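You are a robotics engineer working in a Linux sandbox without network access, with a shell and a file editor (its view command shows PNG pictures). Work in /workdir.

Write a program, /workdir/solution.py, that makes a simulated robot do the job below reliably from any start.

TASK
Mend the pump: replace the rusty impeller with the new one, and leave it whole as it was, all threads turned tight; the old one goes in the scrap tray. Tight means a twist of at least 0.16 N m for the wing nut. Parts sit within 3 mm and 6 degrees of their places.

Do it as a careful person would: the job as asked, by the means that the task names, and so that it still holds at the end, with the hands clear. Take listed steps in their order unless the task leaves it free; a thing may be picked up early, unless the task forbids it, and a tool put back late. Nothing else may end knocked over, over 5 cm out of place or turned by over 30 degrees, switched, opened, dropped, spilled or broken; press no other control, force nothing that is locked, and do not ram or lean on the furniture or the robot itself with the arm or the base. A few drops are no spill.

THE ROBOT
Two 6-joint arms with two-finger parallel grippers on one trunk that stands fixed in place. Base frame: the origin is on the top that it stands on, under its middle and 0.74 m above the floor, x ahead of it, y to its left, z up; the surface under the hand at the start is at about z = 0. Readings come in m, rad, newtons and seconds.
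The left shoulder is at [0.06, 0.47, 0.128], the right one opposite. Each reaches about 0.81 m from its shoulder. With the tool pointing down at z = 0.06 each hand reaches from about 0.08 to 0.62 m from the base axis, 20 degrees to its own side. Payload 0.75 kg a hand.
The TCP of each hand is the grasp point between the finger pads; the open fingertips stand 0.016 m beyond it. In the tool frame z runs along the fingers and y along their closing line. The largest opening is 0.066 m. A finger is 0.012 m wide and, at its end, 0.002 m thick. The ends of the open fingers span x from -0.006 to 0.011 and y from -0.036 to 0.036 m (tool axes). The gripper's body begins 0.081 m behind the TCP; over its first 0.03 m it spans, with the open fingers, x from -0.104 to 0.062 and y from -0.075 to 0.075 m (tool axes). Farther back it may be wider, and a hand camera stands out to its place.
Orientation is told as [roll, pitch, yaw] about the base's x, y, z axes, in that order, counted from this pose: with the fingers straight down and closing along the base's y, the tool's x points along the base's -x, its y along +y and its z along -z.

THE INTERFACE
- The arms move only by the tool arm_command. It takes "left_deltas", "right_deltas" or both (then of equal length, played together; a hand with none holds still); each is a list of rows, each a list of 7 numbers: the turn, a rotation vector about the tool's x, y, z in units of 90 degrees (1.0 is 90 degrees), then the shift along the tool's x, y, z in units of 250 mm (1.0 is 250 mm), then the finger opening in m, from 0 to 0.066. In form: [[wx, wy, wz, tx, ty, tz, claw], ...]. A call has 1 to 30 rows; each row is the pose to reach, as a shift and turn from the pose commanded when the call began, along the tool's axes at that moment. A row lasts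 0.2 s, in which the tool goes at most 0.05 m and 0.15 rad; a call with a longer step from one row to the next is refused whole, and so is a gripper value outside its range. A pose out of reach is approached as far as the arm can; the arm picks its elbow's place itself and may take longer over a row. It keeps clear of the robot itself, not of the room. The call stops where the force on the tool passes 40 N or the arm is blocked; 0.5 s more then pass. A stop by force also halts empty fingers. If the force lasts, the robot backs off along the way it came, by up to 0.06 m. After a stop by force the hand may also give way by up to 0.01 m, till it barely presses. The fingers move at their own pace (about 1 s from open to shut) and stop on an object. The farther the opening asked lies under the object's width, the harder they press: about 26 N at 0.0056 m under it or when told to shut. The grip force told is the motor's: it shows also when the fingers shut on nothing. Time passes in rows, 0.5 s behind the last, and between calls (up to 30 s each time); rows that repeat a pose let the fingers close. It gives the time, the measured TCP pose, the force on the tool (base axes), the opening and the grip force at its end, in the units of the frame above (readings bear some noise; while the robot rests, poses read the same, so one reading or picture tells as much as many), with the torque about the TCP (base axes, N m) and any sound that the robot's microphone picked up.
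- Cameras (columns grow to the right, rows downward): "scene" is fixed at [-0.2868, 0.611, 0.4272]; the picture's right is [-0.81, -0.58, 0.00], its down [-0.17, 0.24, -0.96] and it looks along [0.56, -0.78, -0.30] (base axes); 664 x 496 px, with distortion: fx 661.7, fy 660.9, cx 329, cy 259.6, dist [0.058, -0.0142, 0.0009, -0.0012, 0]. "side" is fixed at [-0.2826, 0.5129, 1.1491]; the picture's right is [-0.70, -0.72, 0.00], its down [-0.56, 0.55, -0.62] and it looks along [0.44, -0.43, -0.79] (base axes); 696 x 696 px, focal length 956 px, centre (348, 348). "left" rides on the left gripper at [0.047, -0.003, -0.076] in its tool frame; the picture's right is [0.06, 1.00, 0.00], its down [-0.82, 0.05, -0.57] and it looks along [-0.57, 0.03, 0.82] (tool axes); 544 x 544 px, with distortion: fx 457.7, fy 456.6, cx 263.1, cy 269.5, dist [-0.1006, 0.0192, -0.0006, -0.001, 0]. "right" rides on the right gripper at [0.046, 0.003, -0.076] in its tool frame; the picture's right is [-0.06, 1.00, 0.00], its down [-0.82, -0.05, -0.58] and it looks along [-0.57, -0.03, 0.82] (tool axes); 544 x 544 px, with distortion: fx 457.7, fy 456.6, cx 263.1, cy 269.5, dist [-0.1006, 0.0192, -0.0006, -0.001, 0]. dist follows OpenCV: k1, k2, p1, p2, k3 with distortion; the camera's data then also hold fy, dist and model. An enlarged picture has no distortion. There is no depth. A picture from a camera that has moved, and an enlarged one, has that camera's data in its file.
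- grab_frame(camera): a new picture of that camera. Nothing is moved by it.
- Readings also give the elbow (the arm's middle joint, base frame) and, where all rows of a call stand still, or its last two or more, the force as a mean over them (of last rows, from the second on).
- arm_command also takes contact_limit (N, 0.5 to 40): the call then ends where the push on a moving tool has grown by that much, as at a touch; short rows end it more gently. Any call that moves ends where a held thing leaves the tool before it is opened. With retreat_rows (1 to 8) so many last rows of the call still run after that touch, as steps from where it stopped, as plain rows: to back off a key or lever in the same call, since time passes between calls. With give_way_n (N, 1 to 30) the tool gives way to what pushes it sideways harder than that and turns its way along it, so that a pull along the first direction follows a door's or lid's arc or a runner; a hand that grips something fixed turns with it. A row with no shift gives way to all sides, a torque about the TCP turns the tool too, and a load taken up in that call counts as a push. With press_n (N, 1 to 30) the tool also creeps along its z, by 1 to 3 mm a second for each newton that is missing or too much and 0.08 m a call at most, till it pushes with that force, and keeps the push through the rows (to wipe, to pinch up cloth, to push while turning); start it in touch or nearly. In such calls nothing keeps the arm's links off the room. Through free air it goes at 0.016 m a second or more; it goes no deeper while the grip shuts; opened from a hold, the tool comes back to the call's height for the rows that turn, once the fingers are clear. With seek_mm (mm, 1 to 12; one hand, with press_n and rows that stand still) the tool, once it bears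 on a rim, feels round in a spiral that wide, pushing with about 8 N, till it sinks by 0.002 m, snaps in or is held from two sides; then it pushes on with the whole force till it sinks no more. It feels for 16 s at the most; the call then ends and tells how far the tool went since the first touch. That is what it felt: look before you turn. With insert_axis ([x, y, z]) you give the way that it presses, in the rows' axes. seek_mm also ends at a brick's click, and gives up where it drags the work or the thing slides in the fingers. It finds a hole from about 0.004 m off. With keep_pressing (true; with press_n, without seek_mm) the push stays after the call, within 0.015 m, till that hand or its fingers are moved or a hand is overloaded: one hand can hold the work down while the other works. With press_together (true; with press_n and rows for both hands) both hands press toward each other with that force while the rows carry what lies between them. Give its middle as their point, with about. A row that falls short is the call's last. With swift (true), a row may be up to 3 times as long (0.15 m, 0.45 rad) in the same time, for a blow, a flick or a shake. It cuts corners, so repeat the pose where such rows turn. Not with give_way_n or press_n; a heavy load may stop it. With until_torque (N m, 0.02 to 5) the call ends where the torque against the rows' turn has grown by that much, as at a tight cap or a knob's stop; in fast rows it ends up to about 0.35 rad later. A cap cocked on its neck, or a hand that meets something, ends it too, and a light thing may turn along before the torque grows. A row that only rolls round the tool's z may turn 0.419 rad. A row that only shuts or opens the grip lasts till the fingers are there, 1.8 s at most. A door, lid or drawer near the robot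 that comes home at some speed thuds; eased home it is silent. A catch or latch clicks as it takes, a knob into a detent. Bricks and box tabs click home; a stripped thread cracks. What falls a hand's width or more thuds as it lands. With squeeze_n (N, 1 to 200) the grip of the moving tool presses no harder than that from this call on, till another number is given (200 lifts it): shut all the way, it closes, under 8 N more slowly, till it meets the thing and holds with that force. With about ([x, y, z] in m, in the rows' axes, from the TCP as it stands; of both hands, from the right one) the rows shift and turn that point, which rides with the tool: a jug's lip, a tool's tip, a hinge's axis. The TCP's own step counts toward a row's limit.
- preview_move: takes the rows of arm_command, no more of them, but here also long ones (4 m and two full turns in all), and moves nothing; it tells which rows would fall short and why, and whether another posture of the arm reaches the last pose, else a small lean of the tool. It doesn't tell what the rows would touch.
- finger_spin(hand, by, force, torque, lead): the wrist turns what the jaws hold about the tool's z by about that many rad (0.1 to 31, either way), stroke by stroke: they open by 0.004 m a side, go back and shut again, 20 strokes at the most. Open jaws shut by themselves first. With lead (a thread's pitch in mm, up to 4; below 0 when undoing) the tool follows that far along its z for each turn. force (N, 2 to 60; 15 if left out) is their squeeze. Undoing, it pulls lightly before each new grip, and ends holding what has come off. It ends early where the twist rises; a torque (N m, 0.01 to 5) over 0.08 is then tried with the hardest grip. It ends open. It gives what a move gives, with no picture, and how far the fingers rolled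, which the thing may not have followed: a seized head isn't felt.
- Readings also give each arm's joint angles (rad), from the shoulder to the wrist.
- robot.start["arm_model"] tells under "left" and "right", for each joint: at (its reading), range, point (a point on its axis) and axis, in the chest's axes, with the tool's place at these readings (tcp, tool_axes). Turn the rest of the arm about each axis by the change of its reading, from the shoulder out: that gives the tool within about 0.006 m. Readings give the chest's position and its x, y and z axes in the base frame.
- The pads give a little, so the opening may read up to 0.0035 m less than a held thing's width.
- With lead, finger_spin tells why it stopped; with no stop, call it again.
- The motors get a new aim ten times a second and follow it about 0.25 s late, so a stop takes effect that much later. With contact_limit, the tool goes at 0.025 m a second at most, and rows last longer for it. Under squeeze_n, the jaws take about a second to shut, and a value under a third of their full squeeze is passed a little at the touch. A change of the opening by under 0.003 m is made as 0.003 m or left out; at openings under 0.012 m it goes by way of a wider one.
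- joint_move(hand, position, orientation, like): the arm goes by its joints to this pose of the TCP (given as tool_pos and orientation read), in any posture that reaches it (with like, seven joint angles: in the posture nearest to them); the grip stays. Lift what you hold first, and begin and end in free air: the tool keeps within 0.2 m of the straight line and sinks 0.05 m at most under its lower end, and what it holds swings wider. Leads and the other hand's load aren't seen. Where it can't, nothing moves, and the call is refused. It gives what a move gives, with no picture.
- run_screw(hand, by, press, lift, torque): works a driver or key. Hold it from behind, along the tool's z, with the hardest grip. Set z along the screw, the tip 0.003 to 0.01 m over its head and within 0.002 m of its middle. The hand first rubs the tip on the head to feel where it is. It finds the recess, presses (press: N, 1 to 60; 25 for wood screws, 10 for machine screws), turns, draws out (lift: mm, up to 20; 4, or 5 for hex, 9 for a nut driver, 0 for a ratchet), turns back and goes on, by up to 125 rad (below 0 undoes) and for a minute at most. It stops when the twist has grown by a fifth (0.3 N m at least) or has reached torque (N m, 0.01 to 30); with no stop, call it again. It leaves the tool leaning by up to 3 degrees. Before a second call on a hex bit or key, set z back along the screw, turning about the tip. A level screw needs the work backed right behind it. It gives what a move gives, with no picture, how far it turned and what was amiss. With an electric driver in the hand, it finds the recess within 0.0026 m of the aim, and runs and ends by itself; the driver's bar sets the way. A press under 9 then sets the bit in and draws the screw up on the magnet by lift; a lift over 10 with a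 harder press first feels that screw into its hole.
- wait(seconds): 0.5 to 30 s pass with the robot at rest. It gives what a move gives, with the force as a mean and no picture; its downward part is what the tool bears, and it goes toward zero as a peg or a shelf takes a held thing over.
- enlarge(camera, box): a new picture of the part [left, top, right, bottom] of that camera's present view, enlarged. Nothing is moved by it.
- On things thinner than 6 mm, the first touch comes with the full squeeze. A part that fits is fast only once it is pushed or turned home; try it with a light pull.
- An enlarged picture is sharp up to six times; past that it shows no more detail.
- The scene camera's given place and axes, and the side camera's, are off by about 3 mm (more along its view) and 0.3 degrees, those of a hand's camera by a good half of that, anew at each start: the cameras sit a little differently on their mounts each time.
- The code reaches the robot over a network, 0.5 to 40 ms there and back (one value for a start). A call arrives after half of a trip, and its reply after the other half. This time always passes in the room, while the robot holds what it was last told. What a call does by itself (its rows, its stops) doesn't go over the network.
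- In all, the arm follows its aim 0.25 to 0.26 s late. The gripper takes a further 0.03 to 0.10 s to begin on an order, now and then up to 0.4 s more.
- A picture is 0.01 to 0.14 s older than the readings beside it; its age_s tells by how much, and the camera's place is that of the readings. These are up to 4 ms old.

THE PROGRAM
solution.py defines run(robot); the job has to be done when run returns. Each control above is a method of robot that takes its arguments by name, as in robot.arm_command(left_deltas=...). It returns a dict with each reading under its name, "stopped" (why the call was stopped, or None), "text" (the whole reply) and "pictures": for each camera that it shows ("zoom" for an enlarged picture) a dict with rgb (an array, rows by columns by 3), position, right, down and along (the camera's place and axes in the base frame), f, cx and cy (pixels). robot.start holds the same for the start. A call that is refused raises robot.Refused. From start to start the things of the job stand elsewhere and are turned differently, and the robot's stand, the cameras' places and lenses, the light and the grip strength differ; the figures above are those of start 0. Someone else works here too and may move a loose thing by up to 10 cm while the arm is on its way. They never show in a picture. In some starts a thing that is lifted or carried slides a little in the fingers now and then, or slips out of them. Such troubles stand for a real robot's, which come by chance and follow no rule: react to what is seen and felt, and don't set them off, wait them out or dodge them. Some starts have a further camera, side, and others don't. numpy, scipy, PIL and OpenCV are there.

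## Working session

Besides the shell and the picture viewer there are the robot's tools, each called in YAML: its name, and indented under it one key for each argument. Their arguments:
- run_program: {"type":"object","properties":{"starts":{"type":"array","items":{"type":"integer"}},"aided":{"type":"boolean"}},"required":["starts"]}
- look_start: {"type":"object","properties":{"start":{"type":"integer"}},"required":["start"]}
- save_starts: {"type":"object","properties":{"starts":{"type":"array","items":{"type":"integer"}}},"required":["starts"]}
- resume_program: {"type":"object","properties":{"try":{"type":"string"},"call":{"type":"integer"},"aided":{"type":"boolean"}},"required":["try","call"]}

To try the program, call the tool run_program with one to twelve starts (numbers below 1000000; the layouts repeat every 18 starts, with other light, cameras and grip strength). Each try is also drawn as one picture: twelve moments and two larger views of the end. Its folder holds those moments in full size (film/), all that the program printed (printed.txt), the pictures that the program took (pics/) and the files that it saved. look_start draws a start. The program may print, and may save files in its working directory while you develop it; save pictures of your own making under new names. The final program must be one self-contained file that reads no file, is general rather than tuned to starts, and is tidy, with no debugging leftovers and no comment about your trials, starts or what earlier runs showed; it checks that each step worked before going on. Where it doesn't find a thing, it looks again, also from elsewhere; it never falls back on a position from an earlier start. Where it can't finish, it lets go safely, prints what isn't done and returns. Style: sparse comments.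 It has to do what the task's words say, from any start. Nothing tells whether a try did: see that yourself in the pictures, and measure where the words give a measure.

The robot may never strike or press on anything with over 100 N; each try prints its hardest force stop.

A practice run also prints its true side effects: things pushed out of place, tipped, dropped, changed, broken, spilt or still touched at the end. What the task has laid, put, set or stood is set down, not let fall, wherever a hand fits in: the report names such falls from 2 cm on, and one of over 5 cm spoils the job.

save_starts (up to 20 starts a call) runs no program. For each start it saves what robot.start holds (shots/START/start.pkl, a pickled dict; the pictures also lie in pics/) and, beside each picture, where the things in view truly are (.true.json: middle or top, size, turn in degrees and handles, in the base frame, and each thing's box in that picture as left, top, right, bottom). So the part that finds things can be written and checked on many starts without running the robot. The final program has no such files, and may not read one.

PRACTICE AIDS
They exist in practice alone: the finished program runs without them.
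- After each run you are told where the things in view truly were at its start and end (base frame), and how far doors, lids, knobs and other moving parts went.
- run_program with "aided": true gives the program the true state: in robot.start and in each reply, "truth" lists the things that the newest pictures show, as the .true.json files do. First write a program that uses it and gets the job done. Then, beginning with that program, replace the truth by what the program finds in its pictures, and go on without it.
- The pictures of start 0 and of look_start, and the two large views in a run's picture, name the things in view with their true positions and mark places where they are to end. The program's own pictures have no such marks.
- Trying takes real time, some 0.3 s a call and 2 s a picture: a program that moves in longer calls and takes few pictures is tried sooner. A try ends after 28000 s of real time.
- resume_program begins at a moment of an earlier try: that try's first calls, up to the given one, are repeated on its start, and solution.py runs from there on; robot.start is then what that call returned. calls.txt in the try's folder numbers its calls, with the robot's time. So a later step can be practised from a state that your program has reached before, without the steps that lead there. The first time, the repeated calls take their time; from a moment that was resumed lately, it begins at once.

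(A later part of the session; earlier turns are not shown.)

```bash
cd /workdir && cat src/d_vision.py src/e_arm.py
```

```text
# ---------------------------------------------------------------- pictures

WOOD = np.array([0.15, -0.22, 5.0])
TABLE = np.stack(np.meshgrid(np.arange(0, 0.6, 0.006), np.arange(-0.5, 0.5, 0.006), [0.0]), -1).reshape(-1, 3)


class View:
    """A picture, the camera's pose, and what is known to stand in the way."""

    def __init__(self, picture, pose=None):
        self.rgb = np.ascontiguousarray(picture["rgb"], np.uint8)
        axes = np.array([picture["right"], picture["down"], picture["along"]]).T
        self.pose = frame(picture["position"], Rotation.from_matrix(axes).as_matrix()) if pose is None else pose
        self.focal = np.array([picture["f"], picture.get("fy", picture["f"])])
        self.centre = np.array([picture["cx"], picture["cy"]])
        self.dist = np.array(picture.get("dist", np.zeros(5)), float)
        self.size = np.array(self.rgb.shape[1::-1])
        self.blockers = []
        self.lab = cv2.cvtColor(cv2.GaussianBlur(self.rgb.astype(np.float32) / 255, (0, 0), 0.8), cv2.COLOR_RGB2Lab)
        tones = np.dstack([20 * np.sqrt(self.lab[..., 0] + 4), 2 * cv2.GaussianBlur(self.lab[..., 1:], (0, 0), 0.8)])
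        gx, gy = (cv2.Sobel(tones, cv2.CV_32F, *d, scale=1 / 8) for d in ((1, 0), (0, 1)))
        self.tensor = np.dstack([(gx * gx).sum(2), (gx * gy).sum(2), (gy * gy).sum(2)])
        self.maps, self.masks = {}, None

    def project(self, points):
        X = (points - self.pose[:3, 3]) @ self.pose[:3, :3]
        depth = np.maximum(X[..., 2], 1e-3)
        x, y = np.clip(X[..., 0] / depth, -1.2, 1.2), np.clip(X[..., 1] / depth, -1.2, 1.2)
        k1, k2, p1, p2, k3 = self.dist
        r2 = x * x + y * y
        s = 1 + r2 * (k1 + r2 * (k2 + r2 * k3))
        return np.stack([x * s + 2 * p1 * x * y + p2 * (r2 + 2 * x * x),
                         y * s + 2 * p2 * x * y + p1 * (r2 + 2 * y * y)], -1) * self.focal + self.centre

    def inside(self, uv, margin=3):
        return np.all((uv > margin) & (uv < self.size - 1 - margin), -1)

    def scale(self, point):
        """Pixels per metre at this point."""
        return self.focal[0] / max((point - self.pose[:3, 3]) @ self.pose[:3, 2], 0.02)

    def colour(self, name):
        """Mask of one kind of surface, judged against the wood of the table."""
        if self.masks is None:
            r, g, b = np.log(cv2.GaussianBlur(self.rgb.astype(np.float32), (0, 0), 1) + 8).transpose(2, 0, 1)
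            tint = np.dstack([r - g, b - g, g])
            wood = tint[(np.abs(tint - WOOD) < (0.15, 0.14, 0.8)).all(2)]
            u, w, light = (tint - (np.median(wood, 0) if len(wood) > 5000 else WOOD)).transpose(2, 0, 1)
            self.masks = {"green": (u < -0.2) & (u + w < -0.12), "red": (u > 0.42) & (w > 0), "brass": (w < -0.22) & (u > -0.05),
                          "rust": (np.abs(u - 0.24) < 0.14) & (u + w > 0.13) & (light < -0.2),
                          "grey": (w - u > 0.2) & (np.abs(u + w) < 0.18) & (light > -0.75),
                          "wood": (np.abs(u - 0.01) < 0.09) & (np.abs(w + 0.02) < 0.13) & (light > -0.9)}
            free = self.unexplained()
            self.masks = {name: mask & free for name, mask in self.masks.items()}
        return self.masks[name]

    def unexplained(self):
        """Mask of the pixels that no blocker covers."""
        covered = np.zeros(self.rgb.shape[:2], np.uint8)
        for model, pose in self.blockers:
            corners = carry(pose, model.triangles)
            for triangle in self.project(corners[carry(inv(self.pose), corners)[..., 2].min(1) > 0.02]):
                cv2.fillConvexPoly(covered, np.round(triangle).astype(np.int32), 1)
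        return cv2.dilate(covered, np.ones((13, 13), np.uint8)) == 0

    def shows(self, name, points):
        uv = self.project(points.astype(np.float32))
        column, row = np.moveaxis(np.clip(uv + 0.5, 0, self.size - 1).astype(int), -1, 0)
        return self.colour(name)[row, column] & self.inside(uv, 0)

    def hidden(self, points, things, slack=0.7 * MM):
        eye = self.pose[:3, 3]
        rays = (points - eye).astype(np.float32)
        limit = 1 + slack / np.linalg.norm(rays, axis=1, keepdims=True)
        out = np.zeros(len(points), bool)
        for model, pose in things:
            corners = carry(pose, model.triangles) - eye
            sides = np.cross(np.roll(corners, 1, 1), np.roll(corners, 2, 1))
            volume = np.sum(sides[:, 0] * corners[:, 0], 1)
            keep = np.abs(volume) > 1e-13
            sides = (sides[keep] / volume[keep, None, None]).astype(np.float32)
            for i in range(0, len(rays), 128):
                a, b, c = (rays[i:i + 128] @ sides[:, j].T for j in range(3))
                out[i:i + 128] |= np.any((np.minimum(np.minimum(a, b), c) >= 0) & (a + b + c > limit[i:i + 128]), 1)
        return out

    def outline(self, model, pose, whole=False):
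        """Indices of the model's edge points that show, and a weight for each."""
        points = carry(pose, model.points)
        normals = model.normals @ pose[:3, :3].T
        facing = np.einsum("nkj,nj->nk", normals, self.pose[:3, 3] - points) > 0
        contour = facing[:, 0] != facing[:, 1]
        shown = contour | (model.sharp & facing[:, 0])
        if not whole:
            shown &= self.inside(self.project(points))
        index = np.flatnonzero(shown)
        raised = points[index] + 0.15 * MM * unit(normals[index].sum(1))
        index = index[~self.hidden(raised, [(model, pose)] + ([] if whole else self.blockers))]
        return index, np.where(contour[index], 1.0, 0.6)

    def edge_lines(self, model, pose, index):
        points = carry(pose, model.points[index])
        uv = self.project(points)
        along = unit(self.project(points + 0.2 * MM * model.tangents[index] @ pose[:3, :3].T) - uv)
        return points, uv, along[:, ::-1] * [1, -1]

    @staticmethod
    def edginess(tensor, nx, ny):
        across = np.maximum(tensor[..., 0] * nx * nx + 2 * tensor[..., 1] * nx * ny + tensor[..., 2] * ny * ny, 0)
        return np.sqrt(across), (across / (tensor[..., 0] + tensor[..., 2] + 0.3)) ** 3

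    def edge_maps(self, reach):
        """For each of twelve directions: how much more edge lies within reach pixels than is usual there."""
        if reach not in self.maps:
            maps = []
            for a in np.arange(12) * np.pi / 12:
                strength, aligned = self.edginess(self.tensor, np.float32(np.cos(a)), np.float32(np.sin(a)))
                near = cv2.dilate(aligned * strength / (strength + 5), np.ones((2 * reach - 1,) * 2, np.uint8))
                near = cv2.GaussianBlur(near, (0, 0), 0.6 * reach)
                maps.append(near - 0.5 * cv2.blur(near, (10 * reach + 1,) * 2))
            self.maps[reach] = np.array(maps)
        return self.maps[reach]

    def nearest_edges(self, uv, normal, reach):
        """Offset along each normal to the likeliest edge, and that edge's quality."""
        steps = np.arange(-np.ceil(reach) - 1, np.ceil(reach) + 1.1, 0.5)
        grid = (uv[:, None] + steps[:, None] * normal[:, None]).astype(np.float32)
        tensor = cv2.remap(self.tensor, grid[..., 0], grid[..., 1], cv2.INTER_LINEAR)
        strength, aligned = self.edginess(tensor, normal[:, :1], normal[:, 1:])
        before, at, after = strength[:, :-2], strength[:, 1:-1], strength[:, 2:]
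        quality = aligned[:, 1:-1] * at / (at + 4) * (at >= before) * (at > after)
        offset = steps[1:-1] + 0.25 * (after - before) / np.maximum(2 * at - before - after, 1e-6)
        best = np.argmax(quality * np.exp(-(steps[1:-1] / reach) ** 2), 1)
        rows = np.arange(len(uv))
        quality = quality[rows, best]
        return np.where(quality > 0, offset[rows, best], 0), quality


class Fit:
    """A model's pose, refined on a picture's edges. The prior is a pose and a spread for each of its six nudges."""

    def __init__(self, view, model, pose, prior, spread, reaches=(6, 4, 3, 2, 1.5, 1.5)):
        self.pose, self.score, self.share, self.information = pose, 0.0, 0.0, np.zeros((6, 6))
        stiffness = np.diag(1 / np.asarray(spread, float) ** 2)
        for i, reach in enumerate(reaches):
            if i % 3 == 0:
                index, weight = view.outline(model, self.pose)
                if len(index) < 20:
                    return
            points, uv, normal = view.edge_lines(model, self.pose, index)
            offset, quality = view.nearest_edges(uv, normal, reach)
            pull = np.stack([np.sum((view.project(points + 1e-5 * e) - uv) * normal, 1) for e in np.eye(3)], 1) / 1e-5
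            J = np.c_[pull, np.cross(points - self.pose[:3, 3], pull)]
            back = gap(prior, self.pose)
            step = np.zeros(6)
            for _ in range(4):
                w = weight * quality / (1 + ((offset - J @ step) / (0.5 * reach)) ** 2) ** 2 / 4
                self.information = J.T @ (J * w[:, None])
                step = np.linalg.solve(self.information + stiffness, J.T @ (w * offset) + stiffness @ back)
            self.pose = nudge(self.pose, step)
        miss = offset - J @ step
        self.score = np.sum(weight * quality * np.exp(-(miss / 1.2) ** 2)) / weight.sum()
        self.share = len(index) / max(len(view.outline(model, self.pose, whole=True)[0]), 1)
        self.count = len(index)


def locate(view, model, prior, reach, spread, turn=0.0, tries=5):
    """Best fit within reach (x, y, z) and turn of the prior pose."""
    scale = view.scale(prior[:3, 3])
    pixels = int(np.clip(round(scale * max(reach) / 9), 2, 6))
    step = 1.6 * pixels / scale
    axes = [np.linspace(-r, r, 2 * int(round(r / (step * s))) + 1) if r > step * s / 2 else [0.0]
            for r, s in zip(reach, (1, 1, 2))]
    shifts = np.stack(np.meshgrid(*axes), -1).reshape(-1, 3)
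    radius = np.percentile(np.linalg.norm(model.points[:, :2], axis=1), 80)
    turn = min(turn, model.period / 2)
    count = int(round(turn * radius / step))
    maps = view.edge_maps(pixels)
    found = []
    for angle in np.arange(-count, count + 1) * turn / (count + 0.5):
        pose = frame(prior[:3, 3], prior[:3, :3] @ rot([0, 0, angle]))
        index, weight = view.outline(model, pose)
        if len(index) < 20:
            continue
        index, weight = index[::len(index) // 200 + 1], weight[::len(index) // 200 + 1]
        points, _, normal = view.edge_lines(model, pose, index)
        bins = np.round(np.arctan2(normal[:, 1], normal[:, 0]) * 12 / np.pi).astype(int) % 12
        uv = np.clip(np.round(view.project((points + shifts[:, None]).astype(np.float32))), 0, view.size - 1).astype(int)
        score = maps[bins, uv[..., 1], uv[..., 0]] @ weight / weight.sum()
        found += [(score[i], frame(pose[:3, 3] + shifts[i], pose[:3, :3])) for i in np.argsort(-score)[:20]]
    starts = [prior]
    for _, pose in sorted(found, key=lambda f: -f[0]):
        if len(starts) <= tries and all(np.linalg.norm(gap(pose, s) * [1, 1, 0.5, 0, 0, radius]) > 1.5 * step for s in starts):
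            starts.append(pose)
    fits = [Fit(view, model, s, prior, spread, (2 * pixels, 1.4 * pixels, pixels + 1, 3, 2, 1.5)) for s in starts]
    best = max(fits, key=lambda f: f.score)
    return Fit(view, model, best.pose, prior, spread, (3, 2, 1.5, 1.5))


def likely_places(views, colour, body, around, places=TABLE, count=3, wood=0.5):
    """Where on the table the points of body show this colour and the points around it do not: (score, place), best first."""
    score = np.zeros(len(places))
    for view in views:
        near = np.flatnonzero(view.inside(view.project(places + body.mean(0)), -60))
        for points, name, weight in ((body, colour, 1), (around, colour, -1), (body, "wood", -wood)):
            score[near] += weight * view.shows(name, places[near, None] + points).mean(1)
    found = []
    for _ in range(count):
        best = np.argmax(score)
        if score[best] > 0.12:
            found.append((score[best], places[best]))
        score[np.linalg.norm(places - places[best], axis=1) < 0.03 + np.abs(body[:, :2]).max()] = 0
    return found


# ---------------------------------------------------------------- arms

class Link:
    """The robot, and its newest readings."""

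    def __init__(self, robot):
        self.robot, self.start, self.now = robot, robot.start, robot.start

    def do(self, control, **arguments):
        self.now = getattr(self.robot, control)(**arguments)
        return self.now

    def picture(self, camera):
        return self.robot.grab_frame(camera=camera)["pictures"][camera]


class Arm:
    """One arm, moved in true poses: joint errors are learnt from pictures, sag and friction are fed forward."""

    JOINTS = [0, 1, 3, 4, 5, 6]
    FRICTION = np.array([5.0, 11.0, 7.5, 2.3, 2.5, 6.0]) * 1e-3
    STIFFNESS = np.array([43, 230, 200, 10, 37, 26])
    STILL = np.array([0.9, 1.5, 2.0, 2.0, 2.0, 4.0]) * 1e-3
    # Spreads of the errors: joint zeros, joint flex under the weight, the arm's base, the camera's mount.
    SPREAD = np.array([.012, .015, .015, .035, .035, .05] + [1e-6, .02, .03, .05, .05, 1e-6]
                      + [.008, .008, .002, .002, .002, .02] + [.0004] * 3 + [.003] * 3)

    def __init__(self, link, side):
        self.link, self.side, self.sign = link, side, 1 if side == "left" else -1
        self.middle = -self.sign * np.pi / 4
        model = link.start["arm_model"][side]
        chest = [0, 0, link.start["chest position"][2]]
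        self.zero = np.array(model["at"])[self.JOINTS]
        self.range = np.array(model["range"])[self.JOINTS]
        self.points = np.array(model["point"])[self.JOINTS] + chest
        self.axes = unit(np.array(model["axis"])[self.JOINTS])
        self.home = frame(np.add(model["tcp"], chest), Rotation.from_matrix(np.transpose(model["tool_axes"])).as_matrix())
        self.mount = inv(self.reading) @ View(link.start["pictures"][side]).pose
        self.errors, self.anchor, self.sightings = np.zeros(24), np.zeros(3), []
        self.command, self.opening, self.held, self.stopped = self.reading, self.read("width"), None, None

    def read(self, name):
        return self.link.now[f"{self.side}_{name}"]

    @property
    def reading(self):
        return frame(self.read("tool_pos"), Rotation.from_euler("xyz", self.read("orientation")).as_matrix() @ DOWN)

    @property
    def joints(self):
        return self.solve(self.reading, np.array(self.read("joint angles"))[self.JOINTS], self.nominal)

    @property
    def pose(self):
        return self.actual(self.joints)[0]

    def yaw(self, M=None):
        """Heading of the hand, counted within the range of this wrist."""
        return self.middle + wrap(heading(self.pose if M is None else M) - self.middle)

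    def nominal(self, q):
        """Tool pose and Jacobian of the arm as drawn."""
        M, axes, points = np.eye(4), [], []
        for axis, point, angle in zip(self.axes, self.points, q - self.zero):
            axes.append(M[:3, :3] @ axis)
            points.append(carry(M, point))
            R = rot(axis * angle)
            M = M @ frame(point - R @ point, R)
        M = M @ self.home
        return M, np.vstack([np.cross(axes, M[:3, 3] - points).T, np.transpose(axes)])

    def actual(self, q):
        M, J = self.nominal(q + self.errors[:6] + self.errors[6:12] * self.nominal(q)[1][2])
        return nudge(frame(self.anchor), self.errors[12:18]) @ frame(-self.anchor) @ M, J

    def solve(self, M, q, model=None):
        for _ in range(40):
            pose, J = (model or self.actual)(q)
            miss = gap(M, pose)
            if np.abs(miss).max() < 1e-5:
                break
            step = np.linalg.solve(J.T @ J + 1e-6 * np.eye(6), J.T @ miss)
            q = q + step * min(1, 0.4 / np.abs(step).max())
        return q

    def posture(self, M):
        """Joint angles for a pose that points roughly down, or None if it is out of easy reach."""
        q = self.zero.copy()
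        q[5] += self.axes[5, 2] * wrap(heading(M) - heading(self.home))
        q = self.solve(M, q)
        room = np.minimum(q - self.range[:, 0], self.range[:, 1] - q)
        return q if np.abs(gap(M, self.actual(q)[0])).max() < 1e-4 and room.min() > 0.08 and room[2] > 0.3 else None

    def sag(self, q):
        return np.array([0, -6.6 - 57.5 * self.nominal(q)[1][2, 1], 13, 0, -1, 0]) * 1e-3

    def send(self, poses, **options):
        """Command these nominal poses, one a row."""
        path = [self.command]
        for M in poses:
            start, step = path[-1], gap(M, path[-1])
            roll = np.linalg.norm((inv(start) @ M)[:3, 2:] - [[0, 0], [0, 0], [1, 0]]) < 1e-9
            n = int(max(np.linalg.norm(step[:3]) / 0.048, np.linalg.norm(step[3:]) / (0.41 if roll else 0.145))) + 1
            path += [nudge(start, step * k / n) for k in range(1, n)] + [M]
        for i in range(1, len(path), 30):
            steps = [inv(self.command) @ M for M in path[i:i + 30]]
            rows = [[*(rotvec(D) / (np.pi / 2)).tolist(), *(D[:3, 3] / 0.25).tolist(), float(self.opening)] for D in steps]
            self.link.do("arm_command", **{self.side + "_deltas": rows}, **options)
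            self.command = path[i:i + 30][-1]
            self.stopped = self.link.now["stopped"]
            if self.stopped:
                self.jump(self.pose)
            if self.held and self.opening == 0 and self.read("width") < 2 * MM:
                self.lose()
            if self.stopped:
                return False
        return True

    def lose(self):
        part, self.held = self.held, None
        part.arm = None
        if not part.seated:
            part.pose, part.fallen = self.pose @ part.grip, True
        raise Trouble(f"the {part.name} slipped out of the fingers")

    def jump(self, M):
        """A move by the joints, through free air. It also tells the program again what the arm is aiming at."""
        q = self.solve(M, self.joints)
        self.command = self.nominal(q - self.sag(q))[0]
        self.link.do("joint_move", hand=self.side, position=self.command[:3, 3].tolist(),
                     orientation=Rotation.from_matrix(self.command[:3, :3] @ DOWN).as_euler("xyz").tolist(),
                     like=np.insert(q, 2, 0).tolist())

    def move(self, *targets, step=0.03, **options):
        """Straight lines through these poses."""
        q, start, rows = self.joints, self.pose, []
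        for M in targets:
            span = gap(M, start)
            n = int(max(np.linalg.norm(span[:3]) / step, np.linalg.norm(span[3:]) / 0.12)) + 1
            for k in range(1, n + 1):
                goal = self.solve(nudge(start, span * k / n), q)
                way = np.sign(goal - q) * (np.abs(goal - q) > self.STILL / n)
                q = goal
                rows.append(self.nominal(q + way * self.FRICTION - self.sag(q))[0])
            start = M
        return self.send(rows, **options)

    def settle(self, M, within=0.6 * MM, height=1.5 * MM, tries=12):
        """Creep up on a pose against the joints' friction."""
        goal = self.solve(M, self.joints)
        extra, last = np.zeros(6), np.zeros(6)
        for _ in range(tries):
            miss = gap(M, self.pose)
            if np.linalg.norm(miss[:2]) < within and abs(miss[2]) < height and np.abs(miss[3:]).max() < 0.015:
                return True
            q = self.joints
            way = np.sign(goal - q) * (np.abs(goal - q) > self.STILL)
            extra = np.where(way == last, np.clip(extra + 0.7 * (goal - q), -0.012, 0.012), 0) * np.abs(way)
            last = way
            self.send([self.nominal(np.where(way != 0, goal + way * self.FRICTION + extra, q) - self.sag(q))[0]])
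        return False

    def level(self, M):
        """The pose M, at the hand's present height."""
        return lift(M, self.pose[2, 3] - M[2, 3])

    def exert(self, M, force, twist=0.0, rows=2):
        """For a moment, stand at M with this force and this twist about the vertical; gives how the hand moved."""
        before, q = self.pose, self.solve(M, self.joints)
        give = self.nominal(q)[1].T @ [*force, 0, 0, twist] / self.STIFFNESS
        self.send([self.nominal(q - self.sag(q) + give)[0]] * rows)
        return gap(self.pose, before)

    def bear(self, force=0.0, twist=0.0, over=None, rows=2):
        """Pull up, push down or twist, where the hand stands or in line with the pose over."""
        return self.exert(self.pose if over is None else self.level(over), (0, 0, force), twist, rows)

    def sink(self, over):
        """Go down in line with this pose till the hand rests on something; gives its height."""
        push, limit = 5.0, 17.5
        for _ in range(30):
            if self.bear(-push, over=over)[2] < -0.5 * MM:
                limit = min(limit, push + 5)
            elif push < limit:
                push += 2.5
            else:
                break
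        return self.pose[2, 3]

    def roll(self, angle, step=0.4, **options):
        n = int(abs(angle) / step) + 1
        return self.send([self.command @ upright((0, 0, 0), angle * k / n) for k in range(1, n + 1)], **options)

    def grip(self, opening, **options):
        self.opening = opening
        self.send([self.command], **options)
        return self.read("width")

    def look(self):
        view = View(self.link.picture(self.side), self.pose @ nudge(np.eye(4), self.errors[18:]) @ self.mount)
        view.joints = self.joints
        view.blockers = [(finger_model(self.read("width")), self.pose)]
        if self.held:
            view.blockers.append((self.held.model, self.pose @ self.held.grip))
        return view

    def find_fingers(self):
        """Correct the camera's mount by where the fingers show."""
        view = self.look()
        (fingers, pose), view.blockers = view.blockers[0], []
        fit = Fit(view, fingers, pose, pose, [0.002] * 3 + [1e-4] * 3, (12, 9, 6, 4, 3, 2, 1.5, 1.5))
        if fit.score > 0.3:
            self.mount = inv(fit.pose) @ view.pose

    def learn(self, view, fit, truth):
        """Take in one more sighting of the pump, whose pose is truth, and estimate the arm's errors anew."""
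        noise = 6 * np.linalg.inv(fit.information + np.eye(6)) + np.diag([0.25 * MM] * 3 + [0.1 * DEG] * 3) ** 2
        self.sightings.append((view.joints, self.mount @ inv(view.pose) @ fit.pose, np.linalg.inv(noise)))
        self.anchor = truth[:3, 3]
        for _ in range(4):
            H, b = np.diag(self.SPREAD ** -2.0), -self.errors * self.SPREAD ** -2.0
            for q, seen, weight in self.sightings:
                tool, J = self.actual(q)
                pump = tool @ nudge(np.eye(4), self.errors[18:]) @ seen
                lever = np.eye(6)
                lever[:3, 3:] = np.cross(np.eye(3), pump[:3, 3] - tool[:3, 3]).T
                A = np.hstack([lever @ J, lever @ J * J[2], np.eye(6), lever @ np.kron(np.eye(2), tool[:3, :3])])
                miss = gap(truth, pump)
                weight = weight / (1 + (miss @ weight @ miss / 30 if len(self.sightings) > 3 and _ else 0))
                H, b = H + A.T @ weight @ A, b + A.T @ weight @ miss
            self.errors = self.errors + np.linalg.solve(H, b)
```

```bash
cd /workdir && cat src/f_bench.py src/g_hand.py
```

```text
# ---------------------------------------------------------------- the bench

def board(across, heights):
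    """Points on the leaning leaflet; the origin is the middle of its foot."""
    return np.array([(0.57 * z, y, z) for y in across for z in heights])


def hand_points(opening):
    """Corners of the fingers and of the gripper's body, in the tool's axes."""
    fingers = [(x, side * (opening / 2 + y), z) for side in (1, -1)
               for x, y, z in ((0, .002, .016), (.009, .002, .016), (-.017, .023, -.028), (.017, .023, -.028))]
    rail = [(x, y, -.068) for x in (-.03, .03) for y in np.linspace(-.075, .075, 7)]
    body = [(x, y, z) for x, z in ((.065, -.066), (-.06, -.088), (-.09, -.088), (-.12, -.088)) for y in (-.035, 0, .035)]
    return np.array(fingers + rail + body)


class Part:
    """A loose thing: how it looks, how it is gripped, and where it was last seen."""

    def __init__(self, name, model, colour, height, width=0.0, opening=0.036):
        self.name, self.model, self.colour = name, model, colour
        self.height, self.width, self.opening = height, width, opening
        self.seat = self.pose = self.arm = self.grip = None
        self.seated = self.fallen = False
        self.turns = self.thread = 0.0
        spans = np.linalg.norm(model.points[:, :2], axis=1)
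        self.radius, self.top = spans.max(), model.points[:, 2].max()
        self.body = model.points[np.linspace(0, len(spans) - 1, 50).astype(int)] * [0.8, 0.8, 1]
        self.around = lathe([(1.2 * self.radius + 0.012, self.top / 2)], n=20)[0]


class Bench:
    """What stands where, and moves that keep clear of it."""

    def __init__(self, robot):
        self.link = Link(robot)
        self.arms = [Arm(self.link, side) for side in ("left", "right")]
        self.parts, self.shunned = [], []
        self.pump = self.leaflet = self.working = None

    def fixed_views(self):
        return [View(self.link.picture(name)) for name in ("scene", "side") if name in self.link.start["pictures"]]

    def open_table(self):
        """Places that are neither under the leaflet nor behind it."""
        if self.leaflet is None:
            return TABLE
        x, y, _ = carry(inv(self.leaflet), TABLE).T
        return TABLE[(x < -0.01) | (np.abs(y) > 0.22 + 0.5 * x)]

    def standing(self, but=None):
        """The parts whose places are known."""
        return [p for p in self.parts if p is not but and p.pose is not None and p.arm is None and not p.fallen]

    def obstacles(self, but=None):
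        """Upright cylinders: x, y, radius, top."""
        rows = [(0, 0, .06, .12), (.06, .47, .11, .13), (.06, -.47, .11, .13)]
        if self.pump is not None:
            shape = np.array([(0, 0, .045, .102), (0, STUD, .012, .114), (0, -STUD, .012, .114), (-.04, 0, .026, .05)]
                             + [(x, -.022, .013, .097) for x in (.05, .07, .088)]
                             + [(x, y, .035, .009) for x in (-.028, .028) for y in (-.034, .034)])
            rows += np.c_[carry(self.pump, shape[:, :3] * [1, 1, 0])[:, :2], shape[:, 2:]].tolist()
        if self.leaflet is not None:
            rows += [(x, y, .025, z) for x, y, z in carry(self.leaflet, board(np.linspace(-.21, .21, 13), np.arange(.04, .28, .045)))]
        rows += [(*p.pose[:2, 3], min(p.radius, 0.02) if p.seated else p.radius, p.pose[2, 3] + p.top) for p in self.standing(but)]
        return np.array(rows)

    def clearance(self, points, but=None):
        """Distance of each point from the nearest obstacle."""
        things = self.obstacles(but)
        aside = np.linalg.norm(points[..., None, :2] - things[:, :2], axis=-1) - things[:, 2]
        return np.maximum(aside, points[..., None, 2] - things[:, 3]).min(-1)

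    @staticmethod
    def reaches(arm, point, heights=(0.0, 0.045)):
        return all(arm.posture(pointing_down(point + [0, 0, h], arm.middle)) is not None for h in heights)

    def nearest(self, point):
        return self.arms[int(point[1] < 0)]

    def best_yaw(self, arm, point, opening, but=None, base=0.0, period=15 * DEG):
        """Of the headings base + k * period, one that leaves the hand room and the wrist at ease."""
        yaws = np.array([base + k * period for k in range(-int(7 / period), int(7 / period) + 1)])
        yaws = yaws[np.abs(yaws - arm.middle) < 136 * DEG]
        room = [self.clearance(carry(pointing_down(point, yaw), hand_points(opening)), but) for yaw in yaws]
        return yaws[np.argmin(np.exp(-np.array(room) / 0.008).sum(1) + 0.1 * np.abs(yaws + arm.sign * 0.3))]

    def within_reach(self, arm, M):
        """The pose, drawn toward the shoulder as far as needed."""
        for _ in range(40):
            if arm.posture(M) is not None:
                break
            M = nudge(M, np.r_[0.01 * unit(arm.points[0, :2] - M[:2, 3]), 0, 0, 0, 0])
        return M

    @staticmethod
    def shape(arm):
        """Outer points of the hand and of what it holds."""
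        points = hand_points(arm.read("width"))
        if arm.held:
            underside = lathe([(arm.held.radius, 0), (0.5 * arm.held.radius, 0)], n=10).reshape(-1, 3)
            points = np.vstack([points, carry(arm.held.grip, underside)])
        return points

    def travel(self, arm, M):
        """Go to a pose in free air by the lowest way that is clear, with the other arm out of the way."""
        if self.working not in (None, arm):
            self.park(self.working)
        self.working = arm
        shape = self.shape(arm)
        ends = [arm.pose, M]
        yaws = [arm.yaw(end) for end in ends]
        need = np.clip(min(self.clearance(carry(end, shape)).min() for end in ends) - 0.001, 0.008, 0.018)
        for height in np.arange(0.05 - carry(pointing_down((0, 0, 0)), shape)[:, 2].min(), 0.21, 0.012):
            first, last = (self.within_reach(arm, lift(end, max(height - end[2, 3], 0))) for end in ends)
            way = [pointing_down(first[:3, 3] * (1 - k) + last[:3, 3] * k, np.interp(k, (0, 1), yaws)) for k in np.linspace(0, 1, 25)]
            if self.clearance(np.array([carry(W, shape) for W in way])).min() > need:
                break
        if not arm.move(first, way[12], last, M):
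            raise Trouble(f"the {arm.side} arm was stopped on its way")

    def park(self, arm):
        self.working = None
        self.travel(arm, pointing_down((0.22, 0.38 * arm.sign, 0.2)))
        self.working = None

    def look(self, arm, but=None):
        view = arm.look()
        view.blockers += [(OPEN_PUMP, self.pump), (TRUNK, np.eye(4))]
        view.blockers += [(p.model, p.pose) for p in self.standing(but) if p.model is not TRAY]
        return view

    def watch(self, arm, point, height, yaw, but=None):
        """A picture of a point, from a hand at this height or as much higher as there is room."""
        if arm.held is None and arm.opening < 0.06:
            arm.grip(0.066)
        for height in np.arange(height, 0.3, 0.01):
            back = 0.4 * (height - point[2]) * rot([0, 0, yaw])[:, 0]
            M = self.within_reach(arm, pointing_down(point * [1, 1, 0] - back + [0, 0, height], yaw))
            if self.clearance(carry(M, self.shape(arm))).min() > 0.012:
                break
        self.travel(arm, M)
        return self.look(arm, but)

    def free_spot(self, part, arms):
        """A place on the table, well away from everything, that these arms reach."""
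        places = self.open_table()[::5]
        room = self.clearance(places, part)
        for spot in self.shunned:
            room = np.minimum(room, np.linalg.norm(places - spot, axis=1) - 0.02)
        room -= part.radius
        away = np.linalg.norm(places - self.pump[:3, 3] * [1, 1, 0], axis=1)
        reach = np.array([np.linalg.norm(places[:, :2] - arm.points[0, :2], axis=1) for arm in arms])
        worth = np.minimum(room - max(0.085 - part.radius, 0.035), 0) - 0.2 * away - 0.3 * np.maximum(reach.max(0) - 0.48, 0)
        allowed = (room > 0.012) & (reach.max(0) < 0.575) & (reach.min(0) > 0.2) & (places[:, 0] > 0.08)
        if not allowed.any():
            raise Trouble(f"no free place for the {part.name}")
        return places[allowed][np.argmax(worth[allowed])]

    def find_leaflet(self, views):
        across = np.linspace(-.2, .2, 11)
        face, front = board(across, (.008, .02, .06, .14, .24)), np.array([(x, y, 0) for y in across for x in (-.01, -.025)])
        found = [(score, upright(place, yaw)) for yaw in np.arange(-.5, .51, .1)
                 for score, place in likely_places(views, "grey", turned(face, yaw), turned(front, yaw), TABLE[::3], 1, 2)]
        self.leaflet = max(found, key=lambda f: f[0])[1] if found else None

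    def find_pump(self, views):
        body = np.vstack(lathe([(.055, .006), (.03, .03), (.03, .05), (.03, .075)], n=10))
        for turn in (0.5, np.pi):
            for view in views:
                for _, place in likely_places([view], "green", body, lathe([(.11, 0)], n=20)[0], count=2):
                    fit = locate(view, CLOSED_PUMP, upright(place + [0, 0, MIDDLE]), (.06, .06, 0), [.1, .1, .003, .005, .005, 1], turn)
                    if fit.score > 0.27 and fit.share > 0.7:
                        return upright((*fit.pose[:2, 3], MIDDLE), heading(fit.pose))
        return None

    def survey(self):
        """Find the leaflet and the pump; gives the pictures that were used."""
        pictures = self.link.start["pictures"]
        views = [View(pictures[name]) for name in ("side", "scene", "left", "right") if name in pictures]
        self.find_leaflet(views)
        self.pump = self.find_pump(views)
        for arm in self.arms:
            arm.jump(pointing_down((0.22, 0.38 * arm.sign, 0.22)))
        for arm, y in zip(self.arms * 2, (0.1, -0.1, 0.2, -0.2)):
            if self.pump is None:
                self.travel(arm, self.within_reach(arm, pointing_down((0.15, y, 0.25), -2 * y)))
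                self.pump = self.find_pump([arm.look()] + self.fixed_views())
        if self.pump is None:
            raise Trouble("the pump was not found")
        return views

    def calibrate(self, arm):
        """Look at the pump from several sides, till the arm's model and the pictures agree."""
        arm.grip(0)
        arm.grip(0.04)
        arm.find_fingers()
        arm.grip(0.066)
        arm.errors, arm.sightings = np.zeros(24), []
        stations = [(-.03, .05, .22, 0), (-.03, .06, .2, -.9), (0, .03, .18, .6), (-.01, .04, .17, 0), (-.03, .06, .165, -1.4),
                    (-.05, .02, .19, -.4), (0, .07, .17, -1.1), (-.04, 0, .175, .3)]
        for x, y, z, yaw in stations:
            self.travel(arm, self.within_reach(arm, pointing_down(self.pump[:3, 3] + [x, y * arm.sign, z - MIDDLE], yaw * arm.sign)))
            view, rough = arm.look(), len(arm.sightings) < 2
            spread = [.02] * 3 + [.1] * 3
            fit = locate(view, CLOSED_PUMP, self.pump, (.024, .024, .012) if rough else (.006, .006, .004), spread, 0.1 if rough else 0.03)
            fit = Fit(view, CLOSED_PUMP, fit.pose, self.pump, spread, (9, 6, 4, 3, 2, 1.5))
            note("calibrate", arm.side, fit, self.pump)
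            if fit.score > 0.27:
                arm.learn(view, fit, self.pump)
                if len(arm.sightings) >= 5 and np.linalg.norm(gap(fit.pose, self.pump)[:3]) < 2 * MM:
                    return
        raise Trouble(f"the {arm.side} hand's camera does not make out the pump")


# ---------------------------------------------------------------- finding, picking up, setting down

class Handling(Bench):
    # Spreads of a part's pose: on the table; in the fingers, as gripped and after sliding (tool axes).
    STANDING = [.01, .01, .0012, .004, .004, 1]
    GRIPPED = [.0015, .0007, .002, .015, .015, .2]
    SLID = [.003, .0007, .005, .03, .15, .2]

    def __init__(self, robot):
        super().__init__(robot)
        self.tray = Part("scrap tray", TRAY, "red", .03)

    def in_tray(self, point):
        return self.tray.pose is not None and np.all(np.abs(carry(inv(self.tray.pose), point)[:2]) < (0.055, 0.045))

    def floor(self, part, place):
        """This place, at the height of what a part stands on there."""
        on_plate = np.all(np.abs(carry(inv(self.pump), place)[:2]) < (0.056, 0.062))
        return np.r_[place[:2], 0.006 * on_plate + 0.004 * (part is not self.tray and self.in_tray(place))]

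    def hints(self, views, part):
        """Places where the part's colour shows, the likeliest first."""
        places = self.open_table()
        places = places[(np.linalg.norm(places, axis=1) > 0.07) & (np.linalg.norm(places[:, :2] - self.pump[:2, 3], axis=1) > 0.055)]
        found = likely_places(views, part.colour, part.body, part.around, places, 4, 0.3)
        if part.pose is not None:
            found.sort(key=lambda f: max(np.linalg.norm(f[1][:2] - part.pose[:2, 3]) - 0.11, 0) - 0.2 * f[0])
        return [place for _, place in found]

    def arm_for(self, point, wanted=None):
        for arm in [wanted or self.nearest(point)] + self.arms:
            if self.reaches(arm, point):
                return arm
        return self.nearest(point)

    def recognise(self, view, part, place, reach):
        """The part's pose, if it shows within reach of this place."""
        fit = locate(view, part.model, upright(self.floor(part, place)), (reach, reach, 0), self.STANDING, np.pi)
        note("inspect", part.name, fit, upright(place))
        return fit.pose if fit.score > part.model.plain and fit.share > 0.4 else None

    def spot(self, view, part, place):
        """The part's pose, at this place or else where its colour shows nearby."""
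        pose = self.recognise(view, part, place, 0.01)
        if pose is None:
            for hint in self.hints([view], part):
                if pose is None and np.linalg.norm(hint[:2] - place[:2]) < 0.14:
                    pose = self.recognise(view, part, hint, 0.012 + 0.3 * part.radius)
        return pose

    def inspect(self, part, place, wanted=None):
        """Look for the part from close above this place. Gives the arm that saw it."""
        for _ in range(3):
            point = place * [1, 1, 0] + [0, 0, part.height]
            arm = self.arm_for(point, wanted)
            view = self.watch(arm, point, 0.05 + 1.2 * part.radius, self.best_yaw(arm, point, part.opening, part), part)
            pose = self.spot(view, part, place)
            if pose is None:
                break
            self.keep(part, pose)
            if np.linalg.norm(pose[:2, 3] - place[:2]) < 0.02:
                return arm
            place = pose[:3, 3]
        return None

    @staticmethod
    def keep(part, pose):
        """Note where a part stands; of its like turns, the one nearest to the last known."""
        was = 0 if part.pose is None else heading(part.pose)
        part.pose, part.fallen = upright(pose[:3, 3], was + wrap(heading(pose) - was, part.model.period)), False

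    def guesses(self, part, wanted):
        """Where to look: where it was, then where its colour shows from above that place, then all over the table."""
        stations = [(arm, np.array([x, y * arm.sign, 0]), -0.8) for arm in self.arms for x, y in ((.17, .1), (.2, .3), (.4, .3), (.4, .1))]
        if part.pose is not None:
            place = part.pose[:3, 3] * [1, 1, 0]
            yield place
            stations = [(self.arm_for(place, wanted), place, yaw) for yaw in (0, -1.5)] + stations
        for arm, point, yaw in stations:
            yield from self.hints([self.watch(arm, point, 0.2, yaw * arm.sign, part)], part)[:2]

    def find(self, part, wanted=None):
        tried = []
        for place in self.guesses(part, wanted):
            if all(np.linalg.norm(place - old) > 0.015 for old in tried[1:]):
                tried.append(place)
                arm = self.inspect(part, place, wanted)
                if arm:
                    return arm
        raise Trouble(f"the {part.name} was not found")

    def close_on(self, arm, part, yaw):
        """Bring the open fingers down round the part, and shut them."""
        above = pointing_down(part.pose[:3, 3] + [0, 0, part.top + 0.024], yaw)
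        self.travel(arm, above)
        arm.grip(part.opening)
        arm.settle(above, 1.2 * MM, 3 * MM, tries=4)
        if not part.seated:
            fit = locate(self.look(arm, part), part.model, part.pose, (.004, .004, 0), self.STANDING, 0.1)
            note("last look", part.name, fit, part.pose)
            if fit.score < 0.8 * part.model.plain:
                raise Trouble(f"the {part.name} is no longer where it was")
            self.keep(part, fit.pose)
        goal = pointing_down(part.pose[:3, 3] + [0, 0, part.height], yaw)
        if not arm.move(goal, step=0.008):
            raise Trouble(f"the fingers were stopped above the {part.name}")
        arm.settle(goal, 0.7 * MM, 1 * MM, tries=6)
        self.shut(arm, part)

    def shut(self, arm, part):
        width = arm.grip(0)
        note("shut", part.name, width)
        if abs(width - part.width) > 0.0025:
            arm.grip(part.opening)
            raise Trouble(f"the fingers missed the {part.name}")
        arm.held, part.arm, part.grip = part, arm, inv(arm.pose) @ part.pose
        part.grip[1, 3] = 0

    def let_go(self, arm, rise=0.04):
        arm.bear()
        part = arm.held
        part.pose, part.arm, arm.held = arm.pose @ part.grip, None, None
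        arm.grip(part.opening)
        if rise:
            arm.move(lift(arm.pose, rise), step=0.012)

    def check_grip(self, arm):
        """See how the part sits in the fingers now. Gives the picture, and whether the part showed."""
        part, view, tool = arm.held, arm.look(), arm.pose
        prior = view.blockers.pop()[1]
        axes = np.kron(np.eye(2), np.abs(tool[:3, :3]))
        firm = locate(view, part.model, prior, (.002, .002, 0), axes @ self.GRIPPED, 0.25)
        slid = locate(view, part.model, prior, (.004, .004, .008), axes @ self.SLID, 0.25)
        fit = slid if slid.score > 1.15 * firm.score else firm
        note("grip" if fit is firm else "grip SLID %.2f" % firm.score, part.name, fit, prior)
        shows = fit.score > 0.8 * part.model.plain
        if shows:
            part.grip = inv(tool) @ fit.pose
        view.blockers.append((part.model, tool @ part.grip))
        return view, shows

    def pick_up(self, part, wanted=None):
        arm = self.find(part, wanted)
        point = part.pose[:3, 3] + [0, 0, part.height]
        turns = (heading(part.pose), np.pi) if part.model is NUT else ()
        self.close_on(arm, part, self.best_yaw(arm, point, part.opening, part, *turns))
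        arm.move(lift(arm.pose, 0.02), step=0.01)
        self.check_grip(arm)
        return arm

    def hover(self, arm, point, rise):
        """Hold the part upright above this point. Gives its pose once it stands there, and a picture."""
        part = arm.held
        yaw = self.best_yaw(arm, point + [0, 0, part.height], part.opening, part)
        pose = upright(point, yaw + heading(pointing_down((0, 0, 0)) @ part.grip))
        self.travel(arm, lift(pose @ inv(part.grip), rise))
        return pose, self.check_grip(arm)[0]

    def set_down(self, arm, pose):
        part = arm.held
        goal = pose @ inv(part.grip)
        arm.move(lift(goal, 0.006), lift(goal, -0.002), step=0.006)
        for _ in range(8):
            if arm.bear(-6)[2] > -0.6 * MM:
                break
        note("set down", part.name, gap(arm.pose, goal))
        if arm.pose[2, 3] > goal[2, 3] + 0.008:
            raise Trouble(f"something lies under the {part.name}")
        self.let_go(arm, part.top + 0.012)
        part.pose = upright((*part.pose[:2, 3], pose[2, 3]), heading(part.pose))

    def put_aside(self, arm, arms=None):
        spot = self.free_spot(arm.held, arms or [arm])
        self.shunned.append(spot)
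        self.set_down(arm, self.hover(arm, spot, 0.025)[0])
        self.shunned.pop()

    def fetch(self, part, arm):
        """Get the part into this hand, by way of the table if only the other one reaches it."""
        for _ in range(4):
            holder = part.arm or self.pick_up(part, arm)
            if holder is arm:
                return
            self.put_aside(holder, self.arms)
        raise Trouble(f"the {part.name} is out of reach")

    def recover(self):
        """Let go of whatever is fast to the pump, and lift the hand clear."""
        arm = self.working
        if arm and arm.held and arm.held.seated:
            self.let_go(arm)
        elif arm:
            arm.move(lift(arm.pose, 0.04 if arm.pose[2, 3] < 0.17 else 0), step=0.01)
```

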